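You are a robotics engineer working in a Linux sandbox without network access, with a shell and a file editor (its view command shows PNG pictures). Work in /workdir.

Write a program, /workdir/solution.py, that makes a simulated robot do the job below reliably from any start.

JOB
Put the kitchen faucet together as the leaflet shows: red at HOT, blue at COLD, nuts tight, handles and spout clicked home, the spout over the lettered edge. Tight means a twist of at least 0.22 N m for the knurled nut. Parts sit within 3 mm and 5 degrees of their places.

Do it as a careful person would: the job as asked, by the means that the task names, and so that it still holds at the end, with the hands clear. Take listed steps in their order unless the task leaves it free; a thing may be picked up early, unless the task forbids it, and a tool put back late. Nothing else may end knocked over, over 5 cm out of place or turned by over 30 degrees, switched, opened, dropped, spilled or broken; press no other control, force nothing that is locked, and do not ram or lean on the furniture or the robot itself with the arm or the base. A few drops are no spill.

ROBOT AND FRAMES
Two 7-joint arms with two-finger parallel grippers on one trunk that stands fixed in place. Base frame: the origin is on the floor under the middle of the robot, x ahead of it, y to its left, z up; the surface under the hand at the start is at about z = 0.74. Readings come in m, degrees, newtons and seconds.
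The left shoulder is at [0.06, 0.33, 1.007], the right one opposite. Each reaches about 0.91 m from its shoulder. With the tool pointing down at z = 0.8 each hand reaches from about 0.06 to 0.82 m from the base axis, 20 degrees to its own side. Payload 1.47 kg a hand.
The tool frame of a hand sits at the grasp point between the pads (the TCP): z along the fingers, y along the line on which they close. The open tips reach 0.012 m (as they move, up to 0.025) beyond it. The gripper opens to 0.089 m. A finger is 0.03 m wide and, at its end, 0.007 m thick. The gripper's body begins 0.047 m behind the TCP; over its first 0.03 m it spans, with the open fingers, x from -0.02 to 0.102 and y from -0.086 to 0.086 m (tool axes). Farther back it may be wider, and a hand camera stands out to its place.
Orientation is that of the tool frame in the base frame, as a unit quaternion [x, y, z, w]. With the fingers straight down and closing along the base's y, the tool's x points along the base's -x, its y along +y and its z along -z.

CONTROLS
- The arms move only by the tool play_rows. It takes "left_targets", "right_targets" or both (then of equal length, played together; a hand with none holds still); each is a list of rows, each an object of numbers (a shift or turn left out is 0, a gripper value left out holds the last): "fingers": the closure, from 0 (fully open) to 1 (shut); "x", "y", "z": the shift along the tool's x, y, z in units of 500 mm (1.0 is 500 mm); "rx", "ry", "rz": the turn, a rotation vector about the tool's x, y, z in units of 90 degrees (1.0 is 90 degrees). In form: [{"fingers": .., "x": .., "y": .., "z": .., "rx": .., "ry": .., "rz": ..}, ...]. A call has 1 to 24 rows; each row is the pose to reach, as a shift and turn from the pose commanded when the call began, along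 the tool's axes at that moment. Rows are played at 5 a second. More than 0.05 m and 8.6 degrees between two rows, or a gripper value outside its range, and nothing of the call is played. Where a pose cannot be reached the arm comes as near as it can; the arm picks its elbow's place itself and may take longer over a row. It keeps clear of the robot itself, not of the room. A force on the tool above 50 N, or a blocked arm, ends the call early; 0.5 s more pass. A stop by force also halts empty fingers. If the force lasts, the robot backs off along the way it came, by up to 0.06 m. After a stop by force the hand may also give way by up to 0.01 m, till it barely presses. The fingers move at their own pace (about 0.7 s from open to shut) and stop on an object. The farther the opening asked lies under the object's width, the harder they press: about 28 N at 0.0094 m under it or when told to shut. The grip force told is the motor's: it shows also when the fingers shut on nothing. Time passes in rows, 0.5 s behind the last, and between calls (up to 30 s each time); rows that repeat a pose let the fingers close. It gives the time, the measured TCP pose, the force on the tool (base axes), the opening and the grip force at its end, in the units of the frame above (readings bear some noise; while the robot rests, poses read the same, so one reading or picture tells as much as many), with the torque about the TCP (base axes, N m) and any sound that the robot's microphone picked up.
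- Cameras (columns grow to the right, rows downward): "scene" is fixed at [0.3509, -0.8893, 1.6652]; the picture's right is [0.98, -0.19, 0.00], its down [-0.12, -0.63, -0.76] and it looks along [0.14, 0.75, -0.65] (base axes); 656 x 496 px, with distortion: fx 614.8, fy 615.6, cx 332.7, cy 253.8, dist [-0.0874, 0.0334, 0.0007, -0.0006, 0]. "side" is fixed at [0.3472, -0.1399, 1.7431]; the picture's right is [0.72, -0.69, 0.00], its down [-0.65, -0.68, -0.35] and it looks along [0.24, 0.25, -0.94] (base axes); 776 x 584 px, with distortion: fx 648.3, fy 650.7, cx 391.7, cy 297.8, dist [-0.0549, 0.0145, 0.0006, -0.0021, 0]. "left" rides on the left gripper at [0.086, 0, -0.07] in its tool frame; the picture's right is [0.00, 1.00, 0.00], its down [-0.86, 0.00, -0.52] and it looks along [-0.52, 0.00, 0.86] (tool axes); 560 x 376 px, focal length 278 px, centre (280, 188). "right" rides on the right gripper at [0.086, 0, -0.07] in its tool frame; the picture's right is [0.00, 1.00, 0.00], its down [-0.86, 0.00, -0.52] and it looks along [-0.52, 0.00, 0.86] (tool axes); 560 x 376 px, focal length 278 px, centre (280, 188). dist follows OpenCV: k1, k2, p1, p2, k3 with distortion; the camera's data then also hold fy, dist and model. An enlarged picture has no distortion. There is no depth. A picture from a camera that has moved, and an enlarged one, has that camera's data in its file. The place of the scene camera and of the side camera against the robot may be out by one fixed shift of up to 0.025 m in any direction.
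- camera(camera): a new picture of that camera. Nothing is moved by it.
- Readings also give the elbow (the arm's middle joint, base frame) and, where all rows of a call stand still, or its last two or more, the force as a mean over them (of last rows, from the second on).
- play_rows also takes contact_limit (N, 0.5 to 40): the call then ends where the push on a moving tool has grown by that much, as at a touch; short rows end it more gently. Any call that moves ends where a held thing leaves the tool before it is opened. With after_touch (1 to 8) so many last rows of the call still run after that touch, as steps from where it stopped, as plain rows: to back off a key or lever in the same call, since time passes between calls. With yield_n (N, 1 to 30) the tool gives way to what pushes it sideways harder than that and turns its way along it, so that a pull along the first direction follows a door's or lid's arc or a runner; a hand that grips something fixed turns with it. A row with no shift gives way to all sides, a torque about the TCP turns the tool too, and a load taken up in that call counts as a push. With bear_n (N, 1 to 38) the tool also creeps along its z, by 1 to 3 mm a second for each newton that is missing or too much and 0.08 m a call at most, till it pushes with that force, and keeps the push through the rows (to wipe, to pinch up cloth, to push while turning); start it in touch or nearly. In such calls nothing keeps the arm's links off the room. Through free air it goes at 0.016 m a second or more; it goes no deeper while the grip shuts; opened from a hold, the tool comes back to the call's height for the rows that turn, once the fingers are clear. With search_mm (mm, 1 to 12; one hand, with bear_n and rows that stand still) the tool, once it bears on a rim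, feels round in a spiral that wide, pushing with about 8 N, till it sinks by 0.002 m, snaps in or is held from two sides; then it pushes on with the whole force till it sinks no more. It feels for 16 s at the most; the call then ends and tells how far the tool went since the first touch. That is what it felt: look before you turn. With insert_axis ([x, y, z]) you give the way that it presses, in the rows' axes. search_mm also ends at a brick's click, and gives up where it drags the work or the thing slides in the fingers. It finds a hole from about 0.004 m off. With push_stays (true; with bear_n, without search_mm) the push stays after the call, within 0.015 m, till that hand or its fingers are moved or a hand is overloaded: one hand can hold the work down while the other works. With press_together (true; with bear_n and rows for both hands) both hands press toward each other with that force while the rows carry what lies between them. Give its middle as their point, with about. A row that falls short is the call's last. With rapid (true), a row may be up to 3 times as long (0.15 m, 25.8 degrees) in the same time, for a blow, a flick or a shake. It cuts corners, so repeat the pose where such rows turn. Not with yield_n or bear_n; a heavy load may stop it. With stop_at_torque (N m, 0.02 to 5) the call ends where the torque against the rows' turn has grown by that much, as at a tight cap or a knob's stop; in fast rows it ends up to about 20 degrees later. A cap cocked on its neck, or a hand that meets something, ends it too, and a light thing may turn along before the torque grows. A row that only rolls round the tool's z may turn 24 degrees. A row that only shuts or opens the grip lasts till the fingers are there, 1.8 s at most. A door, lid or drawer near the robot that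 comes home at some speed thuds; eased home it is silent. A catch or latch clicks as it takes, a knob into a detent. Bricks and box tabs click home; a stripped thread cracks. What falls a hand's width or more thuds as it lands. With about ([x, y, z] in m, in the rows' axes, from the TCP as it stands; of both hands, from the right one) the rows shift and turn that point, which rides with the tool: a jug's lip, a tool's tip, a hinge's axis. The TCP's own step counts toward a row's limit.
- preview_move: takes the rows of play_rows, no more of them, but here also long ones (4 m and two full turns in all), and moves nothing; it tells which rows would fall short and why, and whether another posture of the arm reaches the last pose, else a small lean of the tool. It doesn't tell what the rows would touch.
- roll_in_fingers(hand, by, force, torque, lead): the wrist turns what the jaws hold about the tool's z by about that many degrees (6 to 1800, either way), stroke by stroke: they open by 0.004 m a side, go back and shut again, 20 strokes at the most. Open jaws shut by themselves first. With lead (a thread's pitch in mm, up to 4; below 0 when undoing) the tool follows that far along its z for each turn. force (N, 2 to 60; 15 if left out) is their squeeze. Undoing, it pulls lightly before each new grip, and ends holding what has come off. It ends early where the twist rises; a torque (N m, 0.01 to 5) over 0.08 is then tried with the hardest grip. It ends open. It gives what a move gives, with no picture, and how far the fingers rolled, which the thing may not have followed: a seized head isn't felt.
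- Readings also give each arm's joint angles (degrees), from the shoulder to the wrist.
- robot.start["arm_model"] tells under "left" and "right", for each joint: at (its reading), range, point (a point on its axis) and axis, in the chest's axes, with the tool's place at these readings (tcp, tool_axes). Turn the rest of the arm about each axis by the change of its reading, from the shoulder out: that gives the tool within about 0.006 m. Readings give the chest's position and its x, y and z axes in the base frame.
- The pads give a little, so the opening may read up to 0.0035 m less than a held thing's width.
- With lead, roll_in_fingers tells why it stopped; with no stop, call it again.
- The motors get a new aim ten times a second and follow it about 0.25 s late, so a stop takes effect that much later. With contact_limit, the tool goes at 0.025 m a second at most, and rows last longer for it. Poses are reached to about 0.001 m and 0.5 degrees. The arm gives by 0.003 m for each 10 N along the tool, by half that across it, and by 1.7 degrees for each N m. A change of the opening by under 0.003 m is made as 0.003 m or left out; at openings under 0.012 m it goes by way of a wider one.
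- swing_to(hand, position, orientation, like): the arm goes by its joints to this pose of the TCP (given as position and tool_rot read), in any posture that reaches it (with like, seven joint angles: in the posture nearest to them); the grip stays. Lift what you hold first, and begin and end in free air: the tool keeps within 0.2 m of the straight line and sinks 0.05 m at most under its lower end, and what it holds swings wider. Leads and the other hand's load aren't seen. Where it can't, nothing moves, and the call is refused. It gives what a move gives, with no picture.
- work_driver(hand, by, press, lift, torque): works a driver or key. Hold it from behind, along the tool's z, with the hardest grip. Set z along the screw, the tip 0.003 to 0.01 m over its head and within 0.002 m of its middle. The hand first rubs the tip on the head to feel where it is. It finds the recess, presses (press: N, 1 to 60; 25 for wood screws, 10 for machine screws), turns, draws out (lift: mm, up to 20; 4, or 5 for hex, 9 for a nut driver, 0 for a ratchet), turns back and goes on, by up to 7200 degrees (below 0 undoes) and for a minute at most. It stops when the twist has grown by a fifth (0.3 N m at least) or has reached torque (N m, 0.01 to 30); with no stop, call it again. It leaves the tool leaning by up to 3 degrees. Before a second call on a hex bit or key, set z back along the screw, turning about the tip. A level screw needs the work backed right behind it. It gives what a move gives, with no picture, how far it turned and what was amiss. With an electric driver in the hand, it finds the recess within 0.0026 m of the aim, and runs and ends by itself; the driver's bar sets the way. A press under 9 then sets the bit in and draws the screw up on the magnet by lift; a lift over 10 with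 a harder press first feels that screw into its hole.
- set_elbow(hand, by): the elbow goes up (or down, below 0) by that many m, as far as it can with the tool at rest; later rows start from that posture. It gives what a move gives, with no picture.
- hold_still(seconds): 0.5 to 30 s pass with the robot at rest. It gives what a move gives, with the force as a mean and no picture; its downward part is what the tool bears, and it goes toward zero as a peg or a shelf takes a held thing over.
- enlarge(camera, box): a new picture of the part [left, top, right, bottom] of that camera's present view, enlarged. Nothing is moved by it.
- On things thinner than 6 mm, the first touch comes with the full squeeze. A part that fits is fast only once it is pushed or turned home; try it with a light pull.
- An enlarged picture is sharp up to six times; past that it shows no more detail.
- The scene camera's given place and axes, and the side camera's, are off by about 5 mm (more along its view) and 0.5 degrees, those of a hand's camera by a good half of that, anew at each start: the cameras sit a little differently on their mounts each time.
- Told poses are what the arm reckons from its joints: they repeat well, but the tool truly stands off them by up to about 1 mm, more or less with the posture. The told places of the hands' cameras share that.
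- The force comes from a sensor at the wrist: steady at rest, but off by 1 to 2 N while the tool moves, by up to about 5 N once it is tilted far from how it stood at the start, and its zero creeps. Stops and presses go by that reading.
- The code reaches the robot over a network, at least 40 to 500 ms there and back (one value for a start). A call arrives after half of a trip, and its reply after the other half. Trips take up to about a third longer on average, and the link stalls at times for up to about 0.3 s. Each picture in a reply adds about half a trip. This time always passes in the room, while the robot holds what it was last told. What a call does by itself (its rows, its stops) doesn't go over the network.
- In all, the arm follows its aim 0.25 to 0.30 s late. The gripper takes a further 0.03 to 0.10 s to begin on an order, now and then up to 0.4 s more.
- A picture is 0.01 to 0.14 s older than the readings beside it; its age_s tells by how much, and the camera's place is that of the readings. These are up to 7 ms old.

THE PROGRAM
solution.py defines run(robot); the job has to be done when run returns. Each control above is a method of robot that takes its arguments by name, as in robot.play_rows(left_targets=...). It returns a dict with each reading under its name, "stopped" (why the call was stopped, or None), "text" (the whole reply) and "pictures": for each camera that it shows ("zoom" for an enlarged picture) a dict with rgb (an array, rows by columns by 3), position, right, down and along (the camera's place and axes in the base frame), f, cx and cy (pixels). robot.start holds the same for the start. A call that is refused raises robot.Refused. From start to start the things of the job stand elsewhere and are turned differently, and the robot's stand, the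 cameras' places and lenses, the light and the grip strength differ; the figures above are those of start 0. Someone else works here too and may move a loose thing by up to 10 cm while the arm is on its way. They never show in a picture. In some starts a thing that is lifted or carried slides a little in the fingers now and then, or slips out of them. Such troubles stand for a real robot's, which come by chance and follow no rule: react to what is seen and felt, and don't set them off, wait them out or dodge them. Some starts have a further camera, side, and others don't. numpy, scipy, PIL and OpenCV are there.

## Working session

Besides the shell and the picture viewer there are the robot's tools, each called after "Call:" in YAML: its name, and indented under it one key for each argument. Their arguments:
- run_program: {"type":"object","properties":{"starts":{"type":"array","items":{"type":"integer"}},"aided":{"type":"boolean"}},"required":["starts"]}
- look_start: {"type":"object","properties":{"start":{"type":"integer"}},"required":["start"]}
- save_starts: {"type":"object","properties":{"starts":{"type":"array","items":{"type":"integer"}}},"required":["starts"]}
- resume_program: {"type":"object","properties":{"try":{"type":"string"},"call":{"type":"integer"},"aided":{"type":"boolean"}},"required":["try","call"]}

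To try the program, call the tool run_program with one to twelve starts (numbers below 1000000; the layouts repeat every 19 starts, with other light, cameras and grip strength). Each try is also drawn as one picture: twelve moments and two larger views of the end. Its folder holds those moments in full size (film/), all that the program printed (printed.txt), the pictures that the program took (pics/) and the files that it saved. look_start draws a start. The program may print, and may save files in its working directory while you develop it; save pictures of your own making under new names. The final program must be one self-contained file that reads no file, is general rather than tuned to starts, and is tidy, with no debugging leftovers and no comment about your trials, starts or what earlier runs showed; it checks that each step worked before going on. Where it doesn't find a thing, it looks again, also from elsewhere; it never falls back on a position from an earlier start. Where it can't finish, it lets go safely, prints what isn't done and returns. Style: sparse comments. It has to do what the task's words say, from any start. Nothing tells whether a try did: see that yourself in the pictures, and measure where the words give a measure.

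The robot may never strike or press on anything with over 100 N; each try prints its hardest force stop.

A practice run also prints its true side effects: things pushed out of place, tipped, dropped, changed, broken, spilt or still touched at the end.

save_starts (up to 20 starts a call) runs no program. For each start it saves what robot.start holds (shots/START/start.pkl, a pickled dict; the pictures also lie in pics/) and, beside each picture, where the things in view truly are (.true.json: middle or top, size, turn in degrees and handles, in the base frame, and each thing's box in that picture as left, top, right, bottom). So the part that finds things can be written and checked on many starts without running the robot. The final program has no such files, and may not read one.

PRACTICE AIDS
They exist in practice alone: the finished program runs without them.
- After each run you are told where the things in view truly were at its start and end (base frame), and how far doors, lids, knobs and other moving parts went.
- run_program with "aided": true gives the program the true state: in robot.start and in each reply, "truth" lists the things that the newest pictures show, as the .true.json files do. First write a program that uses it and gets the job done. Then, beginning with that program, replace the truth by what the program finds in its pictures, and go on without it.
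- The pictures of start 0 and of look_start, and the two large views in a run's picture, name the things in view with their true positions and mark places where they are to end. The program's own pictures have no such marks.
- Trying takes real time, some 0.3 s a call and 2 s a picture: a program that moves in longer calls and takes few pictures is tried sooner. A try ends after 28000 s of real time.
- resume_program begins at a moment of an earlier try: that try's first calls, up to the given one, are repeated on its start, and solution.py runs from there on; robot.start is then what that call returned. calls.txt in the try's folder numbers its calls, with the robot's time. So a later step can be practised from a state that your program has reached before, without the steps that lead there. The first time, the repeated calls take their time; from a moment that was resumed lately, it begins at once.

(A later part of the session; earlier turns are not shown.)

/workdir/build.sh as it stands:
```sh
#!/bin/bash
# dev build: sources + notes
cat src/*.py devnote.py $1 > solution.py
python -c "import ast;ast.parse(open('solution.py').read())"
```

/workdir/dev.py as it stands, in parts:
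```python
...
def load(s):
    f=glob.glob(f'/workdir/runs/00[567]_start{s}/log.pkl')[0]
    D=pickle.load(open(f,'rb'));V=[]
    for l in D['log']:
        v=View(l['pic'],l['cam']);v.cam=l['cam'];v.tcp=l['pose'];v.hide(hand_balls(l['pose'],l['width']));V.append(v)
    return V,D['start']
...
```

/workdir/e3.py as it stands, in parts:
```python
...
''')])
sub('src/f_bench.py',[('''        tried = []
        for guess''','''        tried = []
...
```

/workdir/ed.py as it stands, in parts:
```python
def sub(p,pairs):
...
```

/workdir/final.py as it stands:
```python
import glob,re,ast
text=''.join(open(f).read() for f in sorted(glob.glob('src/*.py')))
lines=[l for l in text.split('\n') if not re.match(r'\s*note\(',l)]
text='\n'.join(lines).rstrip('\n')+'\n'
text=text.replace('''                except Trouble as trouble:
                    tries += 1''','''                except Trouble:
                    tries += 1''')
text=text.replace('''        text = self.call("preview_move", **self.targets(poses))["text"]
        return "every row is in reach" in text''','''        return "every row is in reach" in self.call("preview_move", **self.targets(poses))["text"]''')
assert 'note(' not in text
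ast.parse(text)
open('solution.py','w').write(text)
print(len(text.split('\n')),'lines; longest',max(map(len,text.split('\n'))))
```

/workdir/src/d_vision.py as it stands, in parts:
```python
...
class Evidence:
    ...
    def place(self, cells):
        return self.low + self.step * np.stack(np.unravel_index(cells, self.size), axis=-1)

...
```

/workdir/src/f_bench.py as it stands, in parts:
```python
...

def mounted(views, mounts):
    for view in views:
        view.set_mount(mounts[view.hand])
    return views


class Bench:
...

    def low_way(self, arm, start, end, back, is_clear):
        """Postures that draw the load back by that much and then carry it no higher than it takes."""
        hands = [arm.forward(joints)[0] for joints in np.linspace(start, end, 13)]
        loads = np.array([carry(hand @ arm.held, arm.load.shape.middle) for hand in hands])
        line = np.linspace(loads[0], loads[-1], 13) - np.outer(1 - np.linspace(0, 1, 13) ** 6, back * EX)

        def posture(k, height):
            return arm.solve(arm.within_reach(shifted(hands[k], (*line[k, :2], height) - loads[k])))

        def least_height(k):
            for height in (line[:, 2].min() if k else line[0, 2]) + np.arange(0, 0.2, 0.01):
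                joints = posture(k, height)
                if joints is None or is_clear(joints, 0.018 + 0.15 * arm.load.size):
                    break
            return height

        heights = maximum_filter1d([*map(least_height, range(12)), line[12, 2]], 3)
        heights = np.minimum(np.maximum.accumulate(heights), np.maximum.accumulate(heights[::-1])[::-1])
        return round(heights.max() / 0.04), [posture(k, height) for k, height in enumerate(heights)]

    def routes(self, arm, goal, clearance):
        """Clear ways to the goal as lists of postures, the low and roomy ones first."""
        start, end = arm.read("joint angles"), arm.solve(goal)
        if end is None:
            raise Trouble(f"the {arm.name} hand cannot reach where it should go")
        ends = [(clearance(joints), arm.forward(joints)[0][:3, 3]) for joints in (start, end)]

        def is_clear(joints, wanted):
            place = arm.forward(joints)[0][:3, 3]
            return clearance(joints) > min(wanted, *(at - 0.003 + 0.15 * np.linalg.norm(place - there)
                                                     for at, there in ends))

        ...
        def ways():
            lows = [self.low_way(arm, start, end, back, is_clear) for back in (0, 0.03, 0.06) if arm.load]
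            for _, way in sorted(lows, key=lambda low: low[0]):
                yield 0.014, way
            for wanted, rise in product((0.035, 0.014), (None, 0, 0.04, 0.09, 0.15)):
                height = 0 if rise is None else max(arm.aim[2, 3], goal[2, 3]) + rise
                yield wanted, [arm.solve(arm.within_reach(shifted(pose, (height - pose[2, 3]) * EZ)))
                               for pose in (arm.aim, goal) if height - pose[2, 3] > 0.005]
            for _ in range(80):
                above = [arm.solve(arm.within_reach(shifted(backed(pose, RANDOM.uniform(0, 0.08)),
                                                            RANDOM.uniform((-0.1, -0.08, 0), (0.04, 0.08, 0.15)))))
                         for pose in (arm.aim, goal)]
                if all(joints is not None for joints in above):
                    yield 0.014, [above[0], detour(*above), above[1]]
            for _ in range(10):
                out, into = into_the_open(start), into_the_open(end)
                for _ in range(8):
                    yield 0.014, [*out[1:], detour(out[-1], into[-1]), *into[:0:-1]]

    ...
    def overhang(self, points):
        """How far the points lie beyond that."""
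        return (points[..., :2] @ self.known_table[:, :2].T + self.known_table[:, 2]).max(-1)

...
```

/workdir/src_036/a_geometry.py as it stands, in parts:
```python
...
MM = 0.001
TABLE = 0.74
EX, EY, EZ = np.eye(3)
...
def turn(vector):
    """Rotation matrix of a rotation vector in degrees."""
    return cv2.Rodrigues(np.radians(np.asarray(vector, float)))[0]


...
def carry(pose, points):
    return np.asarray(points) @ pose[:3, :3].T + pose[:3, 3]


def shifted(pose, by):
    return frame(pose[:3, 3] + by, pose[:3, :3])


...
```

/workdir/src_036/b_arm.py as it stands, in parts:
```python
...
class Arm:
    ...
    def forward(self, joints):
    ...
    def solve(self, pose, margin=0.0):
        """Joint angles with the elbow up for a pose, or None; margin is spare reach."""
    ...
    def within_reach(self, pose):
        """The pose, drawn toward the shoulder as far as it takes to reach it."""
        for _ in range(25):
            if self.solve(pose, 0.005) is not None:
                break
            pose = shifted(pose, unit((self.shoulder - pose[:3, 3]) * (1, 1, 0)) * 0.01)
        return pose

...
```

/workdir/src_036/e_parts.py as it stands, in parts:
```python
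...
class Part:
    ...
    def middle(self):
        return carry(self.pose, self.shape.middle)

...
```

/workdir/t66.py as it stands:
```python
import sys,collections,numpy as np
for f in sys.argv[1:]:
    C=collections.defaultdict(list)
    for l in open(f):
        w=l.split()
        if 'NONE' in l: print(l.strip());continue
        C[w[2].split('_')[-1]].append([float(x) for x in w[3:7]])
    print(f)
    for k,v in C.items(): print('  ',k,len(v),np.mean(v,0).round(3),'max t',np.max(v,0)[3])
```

```bash
cd /workdir && cat > e4.py <<'E'
from ed import sub
sub('src/f_bench.py',[
(('    def low_way(self, arm, start, end, back, is_clear):','    def routes(self'),'''    def low_ways(self, arm, start, end, is_clear):
        """Ways that carry the load no higher than it takes, first those on which a fall would do least harm."""
        hands = [arm.forward(joints)[0] for joints in np.linspace(start, end, 13)]
        loads = np.array([carry(hand @ arm.held, arm.load.shape.middle) for hand in hands])

        def posture(k, place):
            return arm.solve(arm.within_reach(shifted(hands[k], place - loads[k])))

        def least_height(k, place):
            for height in (min(loads[[0, -1], 2]) if k % 12 else place[2]) + np.arange(0, 0.2, 0.008):
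                joints = posture(k, (*place[:2], height))
                if joints is None or k == 12 or is_clear(joints, 0.018 + 0.15 * arm.load.size):
                    break
            return height

        ways = []
        for track in tracks(loads[0], loads[-1]):
            heights = [least_height(k, place) for k, place in enumerate(track)]
            heights = np.minimum(np.maximum.accumulate(heights), np.maximum.accumulate(heights[::-1])[::-1])
            stairs = [(k + end, (*track[k + end, :2], heights[k:k + 2].max())) for k in range(12) for end in (0, 1)]
            stairs = list(dict.fromkeys(stairs))
            places = np.array([loads[0], *(place for _, place in stairs), loads[-1]])
            falls = places[:, 2] - TABLE - min(arm.load.shape.middle[2], 0.015)
            harm = np.exp(np.minimum(self.overhang(places) - 0.02, 0) / (1.4 * np.maximum(falls, MM)))
            lengths = np.linalg.norm(np.diff(places, axis=0), axis=1)
            ways.append((lengths @ (harm[1:] + harm[:-1] + 0.05), stairs))
        for _, stairs in sorted(ways, key=lambda way: way[0]):
            yield [posture(*stair) for stair in stairs]

'''),
('''            lows = [self.low_way(arm, start, end, back, is_clear) for back in (0, 0.03, 0.06) if arm.load]
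            for _, way in sorted(lows, key=lambda low: low[0]):
                yield 0.014, way
''','''            for way in self.low_ways(arm, start, end, is_clear) if arm.load else ():
                yield 0.014, way
'''),
('''def mounted(''','''def tracks(first, last):
    """Lines of 13 places: straight, drawn back toward the robot, or by way of a point near the last one."""
    for back in (0, 0.03, 0.06):
        yield np.linspace(first, last, 13) - np.outer(1 - np.linspace(0, 1, 13) ** 6, back * EX)
    for angle, distance in product(range(0, 360, 30), (0.115, 0.145)):
        corner = last + turn(EZ * angle) @ EX * distance
        if np.linalg.norm((corner - first)[:2]) < np.linalg.norm((last - first)[:2]) + 0.03:
            yield np.vstack([np.linspace(first, corner, 7, endpoint=False), np.linspace(corner, last, 6)])


def mounted(''')])
E
cat ed.py; python e4.py; (for s in $(seq 0 18); do echo $s; done) | xargs -P 2 -n 1 python t65.py 0.022 > v/routes_new.txt; python t66.py v/routes_new.txt; grep handle v/routes_new.txt | sort -k2 -n | head -12
```

```text
def sub(p,pairs):
    s=open(p).read()
    for a,b in pairs:
        if isinstance(a,tuple):
            i=s.index(a[0]);j=s.index(a[1],i) if a[1] else len(s);s=s[:i]+b+s[j:]
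        else:
            assert s.count(a)==1,(p,a,s.count(a));s=s.replace(a,b)
    open(p,'w').write(s)
v/routes_new.txt
   cartridge 38 [0.051 0.123 0.355 5.021] max t 8.6
   nut 38 [0.09  0.218 0.421 5.382] max t 8.0
   handle 38 [0.077 0.206 0.375 6.066] max t 9.2
   collar 19 [0.071 0.203 0.35  5.974] max t 9.1
   spout 19 [0.036 0.093 0.39  7.516] max t 8.5
R 0 cold_handle 0.0643 0.207 0.311 6.1 21 [22, 22, 22, 22, 30, 30, 30, 38, 38, 38, 46, 46, 102, 102, 102, 102, 126, 126, 127, 127, 127] [-145, -145, -142, -139, -139, -137, -134, -134, -131, -128, -128, -126, -126, -101, -76, -50, -50, -25, -25, 0, 0]
R 0 hot_handle 0.0820 0.183 0.449 4.7 19 [22, 30, 30, 30, 30, 30, 30, 30, 46, 46, 102, 102, 102, 102, 126, 126, 127, 127, 127] [-202, -202, -191, -180, -169, -158, -147, -136, -136, -125, -125, -100, -75, -50, -50, -25, -25, 0, 0]
R 1 cold_handle 0.0650 0.186 0.350 9.2 21 [22, 30, 30, 30, 38, 38, 86, 86, 102, 102, 110, 110, 118, 118, 118, 118, 118, 118, 127, 127, 127] [-60, -120, -115, -110, -110, -104, -104, -99, -99, -94, -94, -88, -88, -82, -74, -64, -50, -29, -29, 0, 0]
R 1 hot_handle 0.0780 0.153 0.508 6.4 20 [22, 30, 30, 30, 30, 30, 30, 38, 38, 46, 46, 102, 102, 102, 102, 126, 126, 127, 127, 127] [-158, -158, -153, -149, -144, -139, -135, -135, -130, -130, -126, -126, -100, -75, -50, -50, -25, -25, 0, 0]
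R 2 cold_handle 0.0660 0.204 0.323 5.3 19 [22, 22, 22, 30, 30, 30, 30, 30, 30, 30, 102, 102, 102, 102, 126, 126, 127, 127, 127] [-180, -180, -173, -173, -165, -157, -149, -141, -134, -126, -126, -101, -76, -51, -51, -25, -25, 0, 0]
R 2 hot_handle 0.0919 0.220 0.418 4.9 18 [22, 30, 30, 30, 30, 30, 30, 30, 30, 102, 102, 102, 102, 126, 126, 127, 127, 127] [-241, -241, -224, -208, -191, -175, -158, -142, -125, -125, -100, -75, -50, -50, -25, -25, 0, 0]
R 3 cold_handle 0.0405 0.152 0.266 6.4 20 [22, 22, 22, 22, 22, 22, 22, 22, 22, 54, 54, 94, 94, 102, 102, 126, 126, 127, 127, 127] [-78, -78, -77, -76, -76, -75, -74, -74, -73, -73, -58, -58, -44, -44, -29, -29, -15, -15, 0, 0]
R 3 hot_handle 0.0815 0.190 0.429 6.1 21 [22, 30, 30, 30, 38, 38, 38, 46, 46, 46, 54, 54, 102, 102, 102, 102, 126, 126, 127, 127, 127] [-167, -167, -161, -155, -155, -149, -143, -143, -137, -131, -131, -125, -125, -100, -75, -50, -50, -25, -25, 0, 0]
R 4 cold_handle 0.0610 0.228 0.268 5.2 18 [22, 22, 22, 22, 22, 22, 22, 22, 22, 102, 102, 102, 102, 126, 126, 127, 127, 127] [-143, -143, -140, -138, -135, -133, -131, -128, -126, -126, -101, -75, -50, -50, -25, -25, 0, 0]
R 4 hot_handle 0.1448 0.313 0.463 5.4 20 [22, 54, 54, 54, 54, 54, 54, 94, 94, 110, 110, 118, 118, 118, 118, 126, 126, 127, 127, 127] [-229, -229, -210, -190, -171, -152, -133, -133, -114, -114, -95, -95, -76, -57, -38, -38, -19, -19, 0, 0]
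R 5 cold_handle 0.0537 0.153 0.352 6.3 20 [22, 22, 22, 22, 22, 22, 22, 46, 46, 54, 54, 110, 110, 110, 110, 118, 118, 127, 127, 127] [-107, -167, -158, -149, -140, -131, -122, -122, -113, -113, -102, -102, -91, -76, -58, -58, -34, -34, 0, 0]
R 5 hot_handle 0.0753 0.199 0.379 5.2 19 [22, 22, 22, 30, 30, 30, 30, 30, 30, 30, 102, 102, 102, 102, 126, 126, 127, 127, 127] [-217, -217, -204, -204, -191, -178, -165, -151, -138, -125, -125, -100, -75, -50, -50, -25, -25, 0, 0]
```

```bash
cd /workdir && cp src_036/*.py src/ && python final.py && cmp solution.py final_036.py && ./build.sh
```

```text
2364 lines; longest 119
```

Call:
run_program:
  starts: [1000,1001,1002,1003,1004,1005,1006,1007,1008,1009,1010,1011]
  aided: true

```text
start 1000: the program ran to its end; ended at 1753 s after 864 calls; force stops 0; side effects: none; picture: runs/039_start1000/film.png
truly, at the start (base frame, m): deck plate middle [0.543, -0.152, 0.748], turned 92.0 degrees; hot cartridge middle [0.721, -0.089, 0.768], turned 133.0 degrees; cold cartridge middle [0.709, 0.147, 0.768], turned -147.0 degrees; spout collar middle [0.457, -0.099, 0.752], turned 112.0 degrees; knurled nut middle [0.512, 0.065, 0.75], turned 93.0 degrees; red capped handle middle [0.444, -0.274, 0.757], turned -27.0 degrees; knurled nut middle [0.433, 0.045, 0.75], turned 126.0 degrees; blue capped handle middle [0.478, -0.373, 0.757], turned -127.0 degrees; faucet spout middle [0.706, -0.279, 0.777], turned 152.0 degrees
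truly, at the end (base frame, m): deck plate middle [0.65, -0.119, 0.798], turned 90.0 degrees; hot cartridge middle [0.65, -0.018, 0.83], turned 135.0 degrees; cold cartridge middle [0.65, -0.222, 0.83], turned -144.0 degrees; spout collar middle [0.651, -0.12, 0.818], turned 119.0 degrees; knurled nut middle [0.65, -0.222, 0.827], turned 111.0 degrees; red capped handle middle [0.65, -0.018, 0.857], turned 0.0 degrees; knurled nut middle [0.65, -0.018, 0.827], turned 127.0 degrees; blue capped handle middle [0.65, -0.222, 0.857], turned -90.0 degrees; faucet spout middle [0.604, -0.12, 0.9], turned -90.0 degrees; folded blue t-shirt middle [0.611, -0.6, 0.769], turned -89.0 degrees; folded blue t-shirt middle [0.607, -0.598, 0.749], turned -91.0 degrees
the hot nut was missed
the cold nut slipped out of the fingers
the faucet is together

start 1001: the program ran to its end; ended at 1743 s after 881 calls; force stops 0; side effects: none; picture: runs/039_start1001/film.png
truly, at the start (base frame, m): deck plate middle [0.574, -0.003, 0.748], turned -94.0 degrees; hot cartridge middle [0.808, 0.29, 0.768], turned -33.0 degrees; cold cartridge middle [0.776, 0.219, 0.768], turned -70.0 degrees; spout collar middle [0.627, -0.212, 0.752], turned -23.0 degrees; knurled nut middle [0.585, 0.185, 0.75], turned 116.0 degrees; red capped handle middle [0.487, -0.127, 0.757], turned 179.0 degrees; knurled nut middle [0.479, 0.14, 0.75], turned 88.0 degrees; blue capped handle middle [0.522, -0.209, 0.757], turned 116.0 degrees; faucet spout middle [0.719, -0.121, 0.777], turned 129.0 degrees
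truly, at the end (base frame, m): deck plate middle [0.701, 0.029, 0.798], turned -90.0 degrees; hot cartridge middle [0.7, 0.132, 0.83], turned -38.0 degrees; cold cartridge middle [0.7, -0.072, 0.83], turned -76.0 degrees; spout collar middle [0.7, 0.03, 0.818], turned -29.0 degrees; knurled nut middle [0.7, -0.072, 0.827], turned 109.0 degrees; red capped handle middle [0.7, 0.132, 0.857], turned -179.0 degrees; knurled nut middle [0.7, 0.132, 0.827], turned 83.0 degrees; blue capped handle middle [0.7, -0.072, 0.857], turned 90.0 degrees; faucet spout middle [0.655, 0.03, 0.9], turned -90.0 degrees; folded blue t-shirt middle [0.661, -0.45, 0.769], turned -89.0 degrees
the hot handle is not where it was
the faucet is together

start 1002: the program ran to its end; ended at 1388 s after 732 calls; force stops 0; side effects: none; picture: runs/039_start1002/film.png
truly, at the start (base frame, m): deck plate middle [0.539, -0.138, 0.748], turned -84.0 degrees; hot cartridge middle [0.736, 0.114, 0.768], turned 84.0 degrees; cold cartridge middle [0.697, 0.01, 0.768], turned -30.0 degrees; spout collar middle [0.588, -0.357, 0.752], turned 128.0 degrees; knurled nut middle [0.494, 0.077, 0.75], turned -33.0 degrees; red capped handle middle [0.443, -0.288, 0.757], turned -107.0 degrees; knurled nut middle [0.453, -0.001, 0.75], turned 132.0 degrees; blue capped handle middle [0.488, -0.404, 0.757], turned 80.0 degrees; faucet spout middle [0.767, -0.351, 0.765], turned 178.0 degrees
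truly, at the end (base frame, m): deck plate middle [0.65, -0.17, 0.798], turned -90.0 degrees; hot cartridge middle [0.65, -0.068, 0.83], turned 88.0 degrees; cold cartridge middle [0.65, -0.272, 0.83], turned -32.0 degrees; spout collar middle [0.65, -0.171, 0.818], turned 125.0 degrees; knurled nut middle [0.65, -0.272, 0.827], turned -46.0 degrees; red capped handle middle [0.65, -0.068, 0.857], turned -90.0 degrees; knurled nut middle [0.65, -0.068, 0.827], turned 127.0 degrees; blue capped handle middle [0.65, -0.272, 0.857], turned 89.0 degrees; faucet spout middle [0.604, -0.17, 0.9], turned -90.0 degrees; folded blue t-shirt middle [0.611, -0.65, 0.769], turned -89.0 degrees
the faucet is together

start 1003: the program ran to its end; ended at 1352 s after 770 calls; force stops 0; side effects: none; picture: runs/039_start1003/film.png
truly, at the start (base frame, m): deck plate middle [0.543, -0.141, 0.748], turned -91.0 degrees; hot cartridge middle [0.711, 0.057, 0.768], turned 111.0 degrees; cold cartridge middle [0.464, -0.036, 0.768], turned -79.0 degrees; spout collar middle [0.412, -0.106, 0.752], turned -114.0 degrees; knurled nut middle [0.493, 0.12, 0.75], turned -73.0 degrees; red capped handle middle [0.436, -0.282, 0.757], turned -93.0 degrees; knurled nut middle [0.409, 0.044, 0.75], turned -4.0 degrees; blue capped handle middle [0.467, -0.374, 0.757], turned -172.0 degrees; faucet spout middle [0.559, -0.234, 0.767], turned 0.0 degrees
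truly, at the end (base frame, m): deck plate middle [0.651, -0.12, 0.798], turned -90.0 degrees; hot cartridge middle [0.65, -0.018, 0.83], turned 107.0 degrees; cold cartridge middle [0.649, -0.222, 0.83], turned -72.0 degrees; spout collar middle [0.65, -0.12, 0.818], turned -106.0 degrees; knurled nut middle [0.65, -0.018, 0.827], turned -81.0 degrees; red capped handle middle [0.65, -0.018, 0.857], turned -90.0 degrees; knurled nut middle [0.65, -0.222, 0.827], turned -8.0 degrees; blue capped handle middle [0.649, -0.222, 0.857], turned -180.0 degrees; faucet spout middle [0.604, -0.12, 0.9], turned -90.0 degrees; folded blue t-shirt middle [0.611, -0.6, 0.769], turned -89.0 degrees; folded blue t-shirt middle [0.607, -0.598, 0.749], turned -91.0 degrees
the collar slipped out of the fingers
the faucet is together

start 1004: the program ran to its end; ended at 1411 s after 757 calls; force stops 0; side effects: none; picture: runs/039_start1004/film.png
truly, at the start (base frame, m): deck plate middle [0.509, -0.09, 0.748], turned -88.0 degrees; hot cartridge middle [0.817, 0.193, 0.768], turned 148.0 degrees; cold cartridge middle [0.732, 0.091, 0.768], turned 122.0 degrees; spout collar middle [0.519, 0.118, 0.752], turned -94.0 degrees; knurled nut middle [0.443, 0.131, 0.75], turned -69.0 degrees; red capped handle middle [0.419, -0.17, 0.757], turned 107.0 degrees; knurled nut middle [0.418, -0.058, 0.75], turned -129.0 degrees; blue capped handle middle [0.443, -0.297, 0.757], turned -60.0 degrees; faucet spout middle [0.511, -0.238, 0.761], turned 36.0 degrees
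truly, at the end (base frame, m): deck plate middle [0.65, -0.07, 0.798], turned -90.0 degrees; hot cartridge middle [0.65, 0.032, 0.83], turned 149.0 degrees; cold cartridge middle [0.65, -0.172, 0.83], turned 96.0 degrees; spout collar middle [0.649, -0.069, 0.818], turned -92.0 degrees; knurled nut middle [0.65, 0.032, 0.827], turned -73.0 degrees; red capped handle middle [0.65, 0.032, 0.857], turned 90.0 degrees; knurled nut middle [0.65, -0.172, 0.827], turned -123.0 degrees; blue capped handle middle [0.65, -0.172, 0.857], turned -89.0 degrees; faucet spout middle [0.604, -0.069, 0.9], turned -91.0 degrees; folded blue t-shirt middle [0.611, -0.55, 0.769], turned -89.0 degrees; folded blue t-shirt middle [0.607, -0.548, 0.749], turned -91.0 degrees
the deck plate could not be reached
the faucet is together

start 1005: the program ran to its end; ended at 1754 s after 868 calls; force stops 0; side effects: none; picture: runs/039_start1005/film.png
truly, at the start (base frame, m): deck plate middle [0.538, 0.107, 0.748], turned -87.0 degrees; hot cartridge middle [0.586, 0.304, 0.768], turned 94.0 degrees; cold cartridge middle [0.737, 0.132, 0.768], turned -48.0 degrees; spout collar middle [0.443, 0.054, 0.752], turned -2.0 degrees; knurled nut middle [0.515, 0.341, 0.75], turned 99.0 degrees; red capped handle middle [0.435, -0.062, 0.757], turned 106.0 degrees; knurled nut middle [0.432, 0.292, 0.75], turned 26.0 degrees; blue capped handle middle [0.508, -0.06, 0.757], turned -120.0 degrees; faucet spout middle [0.587, -0.127, 0.755], turned 12.0 degrees
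truly, at the end (base frame, m): deck plate middle [0.65, 0.13, 0.798], turned -90.0 degrees; hot cartridge middle [0.649, 0.232, 0.83], turned 96.0 degrees; cold cartridge middle [0.65, 0.028, 0.83], turned -52.0 degrees; spout collar middle [0.65, 0.13, 0.818], turned -13.0 degrees; knurled nut middle [0.65, 0.028, 0.827], turned 99.0 degrees; red capped handle middle [0.65, 0.232, 0.857], turned 90.0 degrees; knurled nut middle [0.65, 0.232, 0.827], turned 21.0 degrees; blue capped handle middle [0.65, 0.028, 0.857], turned -90.0 degrees; faucet spout middle [0.604, 0.13, 0.9], turned -90.0 degrees; folded blue t-shirt middle [0.612, -0.351, 0.769], turned -89.0 degrees; folded blue t-shirt middle [0.607, -0.348, 0.749], turned -91.0 degrees
the collar was missed
the faucet is together

start 1006: the program ran to its end; ended at 1803 s after 865 calls; force stops 0; side effects: none; picture: runs/039_start1006/film.png
truly, at the start (base frame, m): deck plate middle [0.545, 0.059, 0.748], turned -89.0 degrees; hot cartridge middle [0.419, 0.313, 0.768], turned 34.0 degrees; cold cartridge middle [0.71, 0.257, 0.768], turned -31.0 degrees; spout collar middle [0.468, 0.13, 0.752], turned 77.0 degrees; knurled nut middle [0.494, 0.313, 0.75], turned 69.0 degrees; red capped handle middle [0.452, 0.001, 0.757], turned -71.0 degrees; knurled nut middle [0.45, 0.2, 0.75], turned -90.0 degrees; blue capped handle middle [0.441, -0.163, 0.757], turned -155.0 degrees; faucet spout middle [0.526, -0.103, 0.758], turned -139.0 degrees
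truly, at the end (base frame, m): deck plate middle [0.651, 0.08, 0.798], turned -90.0 degrees; hot cartridge middle [0.65, 0.182, 0.83], turned 36.0 degrees; cold cartridge middle [0.65, -0.022, 0.83], turned -31.0 degrees; spout collar middle [0.65, 0.08, 0.818], turned 79.0 degrees; knurled nut middle [0.65, 0.182, 0.827], turned 42.0 degrees; red capped handle middle [0.65, 0.182, 0.857], turned -90.0 degrees; knurled nut middle [0.65, -0.022, 0.827], turned -93.0 degrees; blue capped handle middle [0.65, -0.022, 0.857], turned 179.0 degrees; faucet spout middle [0.605, 0.079, 0.9], turned -90.0 degrees; folded blue t-shirt middle [0.611, -0.4, 0.769], turned -89.0 degrees; folded blue t-shirt middle [0.607, -0.398, 0.749], turned -91.0 degrees
the hot nut slipped out of the fingers
the hot nut slipped out of the fingers
the faucet is together

start 1007: the program ran to its end; ended at 1369 s after 728 calls; force stops 0; side effects: none; picture: runs/039_start1007/film.png
truly, at the start (base frame, m): deck plate middle [0.537, 0.049, 0.748], turned -94.0 degrees; hot cartridge middle [0.535, 0.218, 0.768], turned -162.0 degrees; cold cartridge middle [0.782, 0.247, 0.768], turned -164.0 degrees; spout collar middle [0.415, 0.086, 0.752], turned 124.0 degrees; knurled nut middle [0.482, 0.282, 0.75], turned -178.0 degrees; red capped handle middle [0.448, -0.128, 0.757], turned -95.0 degrees; knurled nut middle [0.439, 0.205, 0.75], turned -66.0 degrees; blue capped handle middle [0.506, -0.203, 0.757], turned 180.0 degrees; faucet spout middle [0.579, -0.085, 0.779], turned 58.0 degrees
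truly, at the end (base frame, m): deck plate middle [0.651, 0.03, 0.798], turned -90.0 degrees; hot cartridge middle [0.65, 0.131, 0.83], turned -161.0 degrees; cold cartridge middle [0.65, -0.072, 0.83], turned -158.0 degrees; spout collar middle [0.651, 0.03, 0.818], turned 123.0 degrees; knurled nut middle [0.65, 0.132, 0.827], turned 178.0 degrees; red capped handle middle [0.65, 0.131, 0.857], turned -90.0 degrees; knurled nut middle [0.65, -0.072, 0.827], turned -62.0 degrees; blue capped handle middle [0.65, -0.072, 0.857], turned 180.0 degrees; faucet spout middle [0.605, 0.03, 0.9], turned -90.0 degrees; folded blue t-shirt middle [0.611, -0.45, 0.769], turned -89.0 degrees; folded blue t-shirt middle [0.607, -0.448, 0.749], turned -91.0 degrees
the faucet is together

start 1008: the program ran to its end; ended at 1727 s after 813 calls; force stops 0; side effects: none; picture: runs/039_start1008/film.png
truly, at the start (base frame, m): deck plate middle [0.52, -0.065, 0.748], turned -87.0 degrees; hot cartridge middle [0.757, -0.075, 0.768], turned 91.0 degrees; cold cartridge middle [0.571, 0.26, 0.768], turned 178.0 degrees; spout collar middle [0.434, -0.051, 0.752], turned 34.0 degrees; knurled nut middle [0.527, 0.192, 0.75], turned -52.0 degrees; red capped handle middle [0.492, -0.251, 0.757], turned -84.0 degrees; knurled nut middle [0.476, 0.113, 0.75], turned -170.0 degrees; blue capped handle middle [0.59, -0.267, 0.757], turned -75.0 degrees; faucet spout middle [0.744, -0.249, 0.755], turned 169.0 degrees
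truly, at the end (base frame, m): deck plate middle [0.65, -0.021, 0.798], turned -90.0 degrees; hot cartridge middle [0.65, 0.082, 0.83], turned 86.0 degrees; cold cartridge middle [0.65, -0.122, 0.83], turned 179.0 degrees; spout collar middle [0.65, -0.02, 0.818], turned 37.0 degrees; knurled nut middle [0.65, 0.082, 0.827], turned -58.0 degrees; red capped handle middle [0.65, 0.082, 0.857], turned -90.0 degrees; knurled nut middle [0.65, -0.122, 0.827], turned -173.0 degrees; blue capped handle middle [0.65, -0.122, 0.857], turned -90.0 degrees; faucet spout middle [0.604, -0.02, 0.9], turned -90.0 degrees; folded blue t-shirt middle [0.611, -0.5, 0.769], turned -89.0 degrees; folded blue t-shirt middle [0.607, -0.498, 0.749], turned -91.0 degrees
the spout slipped out of the fingers
the hot handle has shifted
the faucet is together

start 1009: the program ran to its end; ended at 2122 s after 989 calls; force stops 0; side effects: none; picture: runs/039_start1009/film.png
truly, at the start (base frame, m): deck plate middle [0.604, 0.087, 0.748], turned -80.0 degrees; hot cartridge middle [0.829, 0.255, 0.768], turned 27.0 degrees; cold cartridge middle [0.72, 0.288, 0.768], turned 122.0 degrees; spout collar middle [0.492, 0.095, 0.752], turned 83.0 degrees; knurled nut middle [0.533, 0.283, 0.75], turned -20.0 degrees; red capped handle middle [0.459, -0.068, 0.757], turned -141.0 degrees; knurled nut middle [0.484, 0.199, 0.75], turned -3.0 degrees; blue capped handle middle [0.52, -0.193, 0.757], turned -131.0 degrees; faucet spout middle [0.715, -0.198, 0.755], turned 176.0 degrees
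truly, at the end (base frame, m): deck plate middle [0.7, 0.03, 0.798], turned -90.0 degrees; hot cartridge middle [0.7, 0.132, 0.83], turned 19.0 degrees; cold cartridge middle [0.7, -0.072, 0.83], turned 112.0 degrees; spout collar middle [0.699, 0.031, 0.818], turned 77.0 degrees; knurled nut middle [0.7, -0.072, 0.827], turned -19.0 degrees; red capped handle middle [0.7, 0.132, 0.857], turned -180.0 degrees; knurled nut middle [0.7, 0.132, 0.827], turned 3.0 degrees; blue capped handle middle [0.7, -0.072, 0.857], turned -178.0 degrees; faucet spout middle [0.654, 0.03, 0.9], turned -90.0 degrees; folded blue t-shirt middle [0.662, -0.45, 0.769], turned -89.0 degrees
the deck plate could not be drawn out
the cold handle slipped out of the fingers
the faucet is together

start 1010: the program ran to its end; ended at 1570 s after 798 calls; force stops 0; side effects: none; picture: runs/039_start1010/film.png
truly, at the start (base frame, m): deck plate middle [0.544, -0.071, 0.748], turned -79.0 degrees; hot cartridge middle [0.727, -0.069, 0.768], turned -24.0 degrees; cold cartridge middle [0.752, 0.054, 0.768], turned -63.0 degrees; spout collar middle [0.436, -0.186, 0.752], turned 142.0 degrees; knurled nut middle [0.432, 0.127, 0.75], turned 142.0 degrees; red capped handle middle [0.483, -0.27, 0.757], turned 135.0 degrees; knurled nut middle [0.446, 0.021, 0.75], turned 15.0 degrees; blue capped handle middle [0.572, -0.364, 0.757], turned 14.0 degrees; faucet spout middle [0.683, -0.342, 0.766], turned -89.0 degrees
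truly, at the end (base frame, m): deck plate middle [0.65, -0.12, 0.798], turned -90.0 degrees; hot cartridge middle [0.65, -0.019, 0.83], turned -27.0 degrees; cold cartridge middle [0.65, -0.222, 0.83], turned -67.0 degrees; spout collar middle [0.65, -0.119, 0.818], turned 150.0 degrees; knurled nut middle [0.65, -0.018, 0.827], turned 133.0 degrees; red capped handle middle [0.65, -0.019, 0.857], turned 90.0 degrees; knurled nut middle [0.65, -0.222, 0.827], turned 12.0 degrees; blue capped handle middle [0.65, -0.222, 0.857], turned 1.0 degrees; faucet spout middle [0.604, -0.12, 0.9], turned -90.0 degrees; folded blue t-shirt middle [0.611, -0.6, 0.769], turned -89.0 degrees; folded blue t-shirt middle [0.607, -0.598, 0.749], turned -91.0 degrees
the faucet is together

start 1011: the program ran to its end; ended at 1329 s after 708 calls; force stops 0; side effects: none; picture: runs/039_start1011/film.png
truly, at the start (base frame, m): deck plate middle [0.531, 0.05, 0.748], turned -96.0 degrees; hot cartridge middle [0.747, 0.068, 0.768], turned -24.0 degrees; cold cartridge middle [0.55, 0.233, 0.768], turned -97.0 degrees; spout collar middle [0.438, -0.023, 0.752], turned -154.0 degrees; knurled nut middle [0.543, 0.305, 0.75], turned -80.0 degrees; red capped handle middle [0.421, -0.15, 0.757], turned -4.0 degrees; knurled nut middle [0.482, 0.231, 0.75], turned 109.0 degrees; blue capped handle middle [0.507, -0.14, 0.757], turned 39.0 degrees; faucet spout middle [0.585, -0.098, 0.765], turned -149.0 degrees
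truly, at the end (base frame, m): deck plate middle [0.65, 0.029, 0.798], turned -90.0 degrees; hot cartridge middle [0.65, 0.132, 0.83], turned -17.0 degrees; cold cartridge middle [0.65, -0.072, 0.83], turned -93.0 degrees; spout collar middle [0.649, 0.03, 0.818], turned -158.0 degrees; knurled nut middle [0.65, 0.132, 0.827], turned -88.0 degrees; red capped handle middle [0.65, 0.132, 0.857], turned -1.0 degrees; knurled nut middle [0.65, -0.072, 0.827], turned 112.0 degrees; blue capped handle middle [0.65, -0.072, 0.857], turned -1.0 degrees; faucet spout middle [0.605, 0.03, 0.9], turned -90.0 degrees; folded blue t-shirt middle [0.611, -0.45, 0.769], turned -89.0 degrees; folded blue t-shirt middle [0.607, -0.448, 0.749], turned -91.0 degrees
the faucet is together
```

```bash
cd /workdir && cp final_036.py solution.py
```

```text
(no output)
```

```bash
cd /workdir && grep -h "TROUBLE\|Traceback\|crack\|pop\|no clear way" runs/039_*/notes.txt | sort | uniq -c; grep -c snap runs/039_*/notes.txt | cut -d: -f2 | tr '\n' ' '; grep -c "torque asked for" runs/039_*/notes.txt | cut -d: -f2 | tr '\n' ' '; echo; for s in 95 104; do cmp solution.py runs/036_start$s/solution.py && echo same; done; python lint.py; grep -n "^\s*#" solution.py | cut -c1-130
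```

```text
      1     [right play_rows t=1430 p=[ 646.2 -128.3  886.3]]  | pop
      1    TROUBLE the cold handle slipped out of the fingers
      1    TROUBLE the cold nut slipped out of the fingers
      1    TROUBLE the collar slipped out of the fingers
      1    TROUBLE the collar was missed
      1    TROUBLE the deck plate could not be drawn out
      1    TROUBLE the deck plate could not be reached
      1    TROUBLE the hot handle has shifted
      1    TROUBLE the hot handle is not where it was
      2    TROUBLE the hot nut slipped out of the fingers
      1    TROUBLE the hot nut was missed
      1    TROUBLE the spout slipped out of the fingers
3 3 3 3 3 3 3 3 3 3 4 3 2 2 2 2 2 2 2 2 2 2 2 2 
same
same
0 triple blanks; 2364 lines
[]
['print(trouble)', 'print(trouble)', 'print(hopeless)', 'print("not done: " + ", ".join(undone) if undone else "the faucet is together")']
29:# Pictures that show too little can leave a computation with nothing to work on.
33:# ---------------------------------------------------------------- geometry
112:# ---------------------------------------------------------------- arms
357:# ---------------------------------------------------------------- shapes
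358:# A piece has a signed distance and edge samples: point, tangent and, for the outline of a
359:# round surface, its signed radius. Pieces are given in millimetres.
500:# The body's frame: on the table under the middle post, x away from the lettering, y toward HOT.
534:# The spout's frame: at the end of its plug, z up the shank, the outlet toward -x.
555:# ---------------------------------------------------------------- pictures
666:    # Highlights run inside a shiny tube; its outline is the edge with none close outside it.
717:# Slack along x, y, z in millimetres and about them in degrees.
1012:# ---------------------------------------------------------------- parts
1076:# ---------------------------------------------------------------- finding
1356:# ---------------------------------------------------------------- the bench
1358:# The camera's place from the middle of the work (ahead, outward, up) with the hand's yaw and pitch.
1734:# ---------------------------------------------------------------- grasps
1736:# How much wider than the part the jaws open, the clearance and the spare reach asked, and the cost.
1946:# ---------------------------------------------------------------- the job
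1959:    # ---- what is where
1988:    # ---- looking
2057:    # ---- taking and leaving
2139:    # ---- putting on
2229:    # ---- making fast
2295:    # ---- the order of work
```

```bash
cd /workdir && grep -v "register\|  push\|rolled\|travel" runs/039_start1010/notes.txt | tail -22 | cut -c1-200
```

```text
   take spout right 0.040 [0. 0. 0.] 30.355 30.000 [ 0.65 -0.12  0.8 ]
  confirm#31 spout s=0.24 d=[-0.72 -1.22 -0.01] r=[ 0.28 -0.16 -0.94] yaw 149.1 tilt 2.6 | true-fit [0.06 0.56 0.66] yaw 60.0 tilt 3
   gripped 0.018 0.018 27.5 [-2.1  0.9  0.2]
  hold#32 spout s=0.31 d=[ 0.26 -1.03 -0.61] r=[ 1.3  -0.59 -0.87] yaw -0.8 tilt 1.5 | true-fit [0.3  0.74 1.4 ] yaw -91.0 tilt 2
    [right play_rows t=1313 p=[ 649.5 -111.3  895.4]] stopped in row 2 (right hand): touch | 
   lowered 24.204 [0.22 0.   0.29]
   searched -0.096 [1.46 1.3  0.9 ] [-11.06  -9.07  10.99]
    [right play_rows t=1341 p=[ 649.2 -110.5  870.4]]  | snap
  review#33 spout s=0.27 d=[ 0.44 -3.15 -0.45] r=[-0.01  0.08  4.02] yaw 4.1 tilt 0.1 | true-fit [0.67 0.92 1.13] yaw -86.0 tilt 0
   take spout right 0.040 [0. 0. 0.] 29.955 30.000 [ 0.65 -0.12  0.8 ]
  confirm#34 spout s=0.40 d=[-0.08  0.11 -0.06] r=[ 0.02 -0.03 -0.21] yaw 3.9 tilt 0.0 | true-fit [0.75 0.81 1.19] yaw -86.0 tilt 0
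    [right play_rows t=1418 p=[ 644.9 -129.1  870.6]] stopped in row 3 (right hand): touch | 
   gripped 0.018 0.018 27.7 [ 2.4  0.7 -0.2]
    [right play_rows t=1430 p=[ 646.2 -128.3  886.3]]  | pop
  hold#35 spout s=0.32 d=[ 0.39 -0.45 -0.06] r=[-0.34 -0.1   0.65] yaw 1.0 tilt 0.7 | true-fit [0.3  0.61 0.43] yaw -89.0 tilt 1
    [right play_rows t=1480 p=[ 645.  -129.   896.8]] stopped in row 2 (right hand): touch | 
   lowered 23.510 [-0.24 -0.55  0.45]
    [right play_rows t=1485 p=[ 645.5 -128.9  873.3]] stopped in row 3 (right hand): it sank and bears again, or is held from two sides | 
   searched -0.390 [ 1.12 -0.25  0.61] [-1.11  0.08  2.08]
    [right play_rows t=1495 p=[ 644.8 -129.4  871.8]]  | snap
  review#36 spout s=0.19 d=[ 0.27  0.14 -0.8 ] r=[-0.09  0.08  0.14] yaw 0.2 tilt 0.1 | true-fit [-0.17  0.63  1.48] yaw -90.0 tilt 0
   DONE spout 1542.200
```

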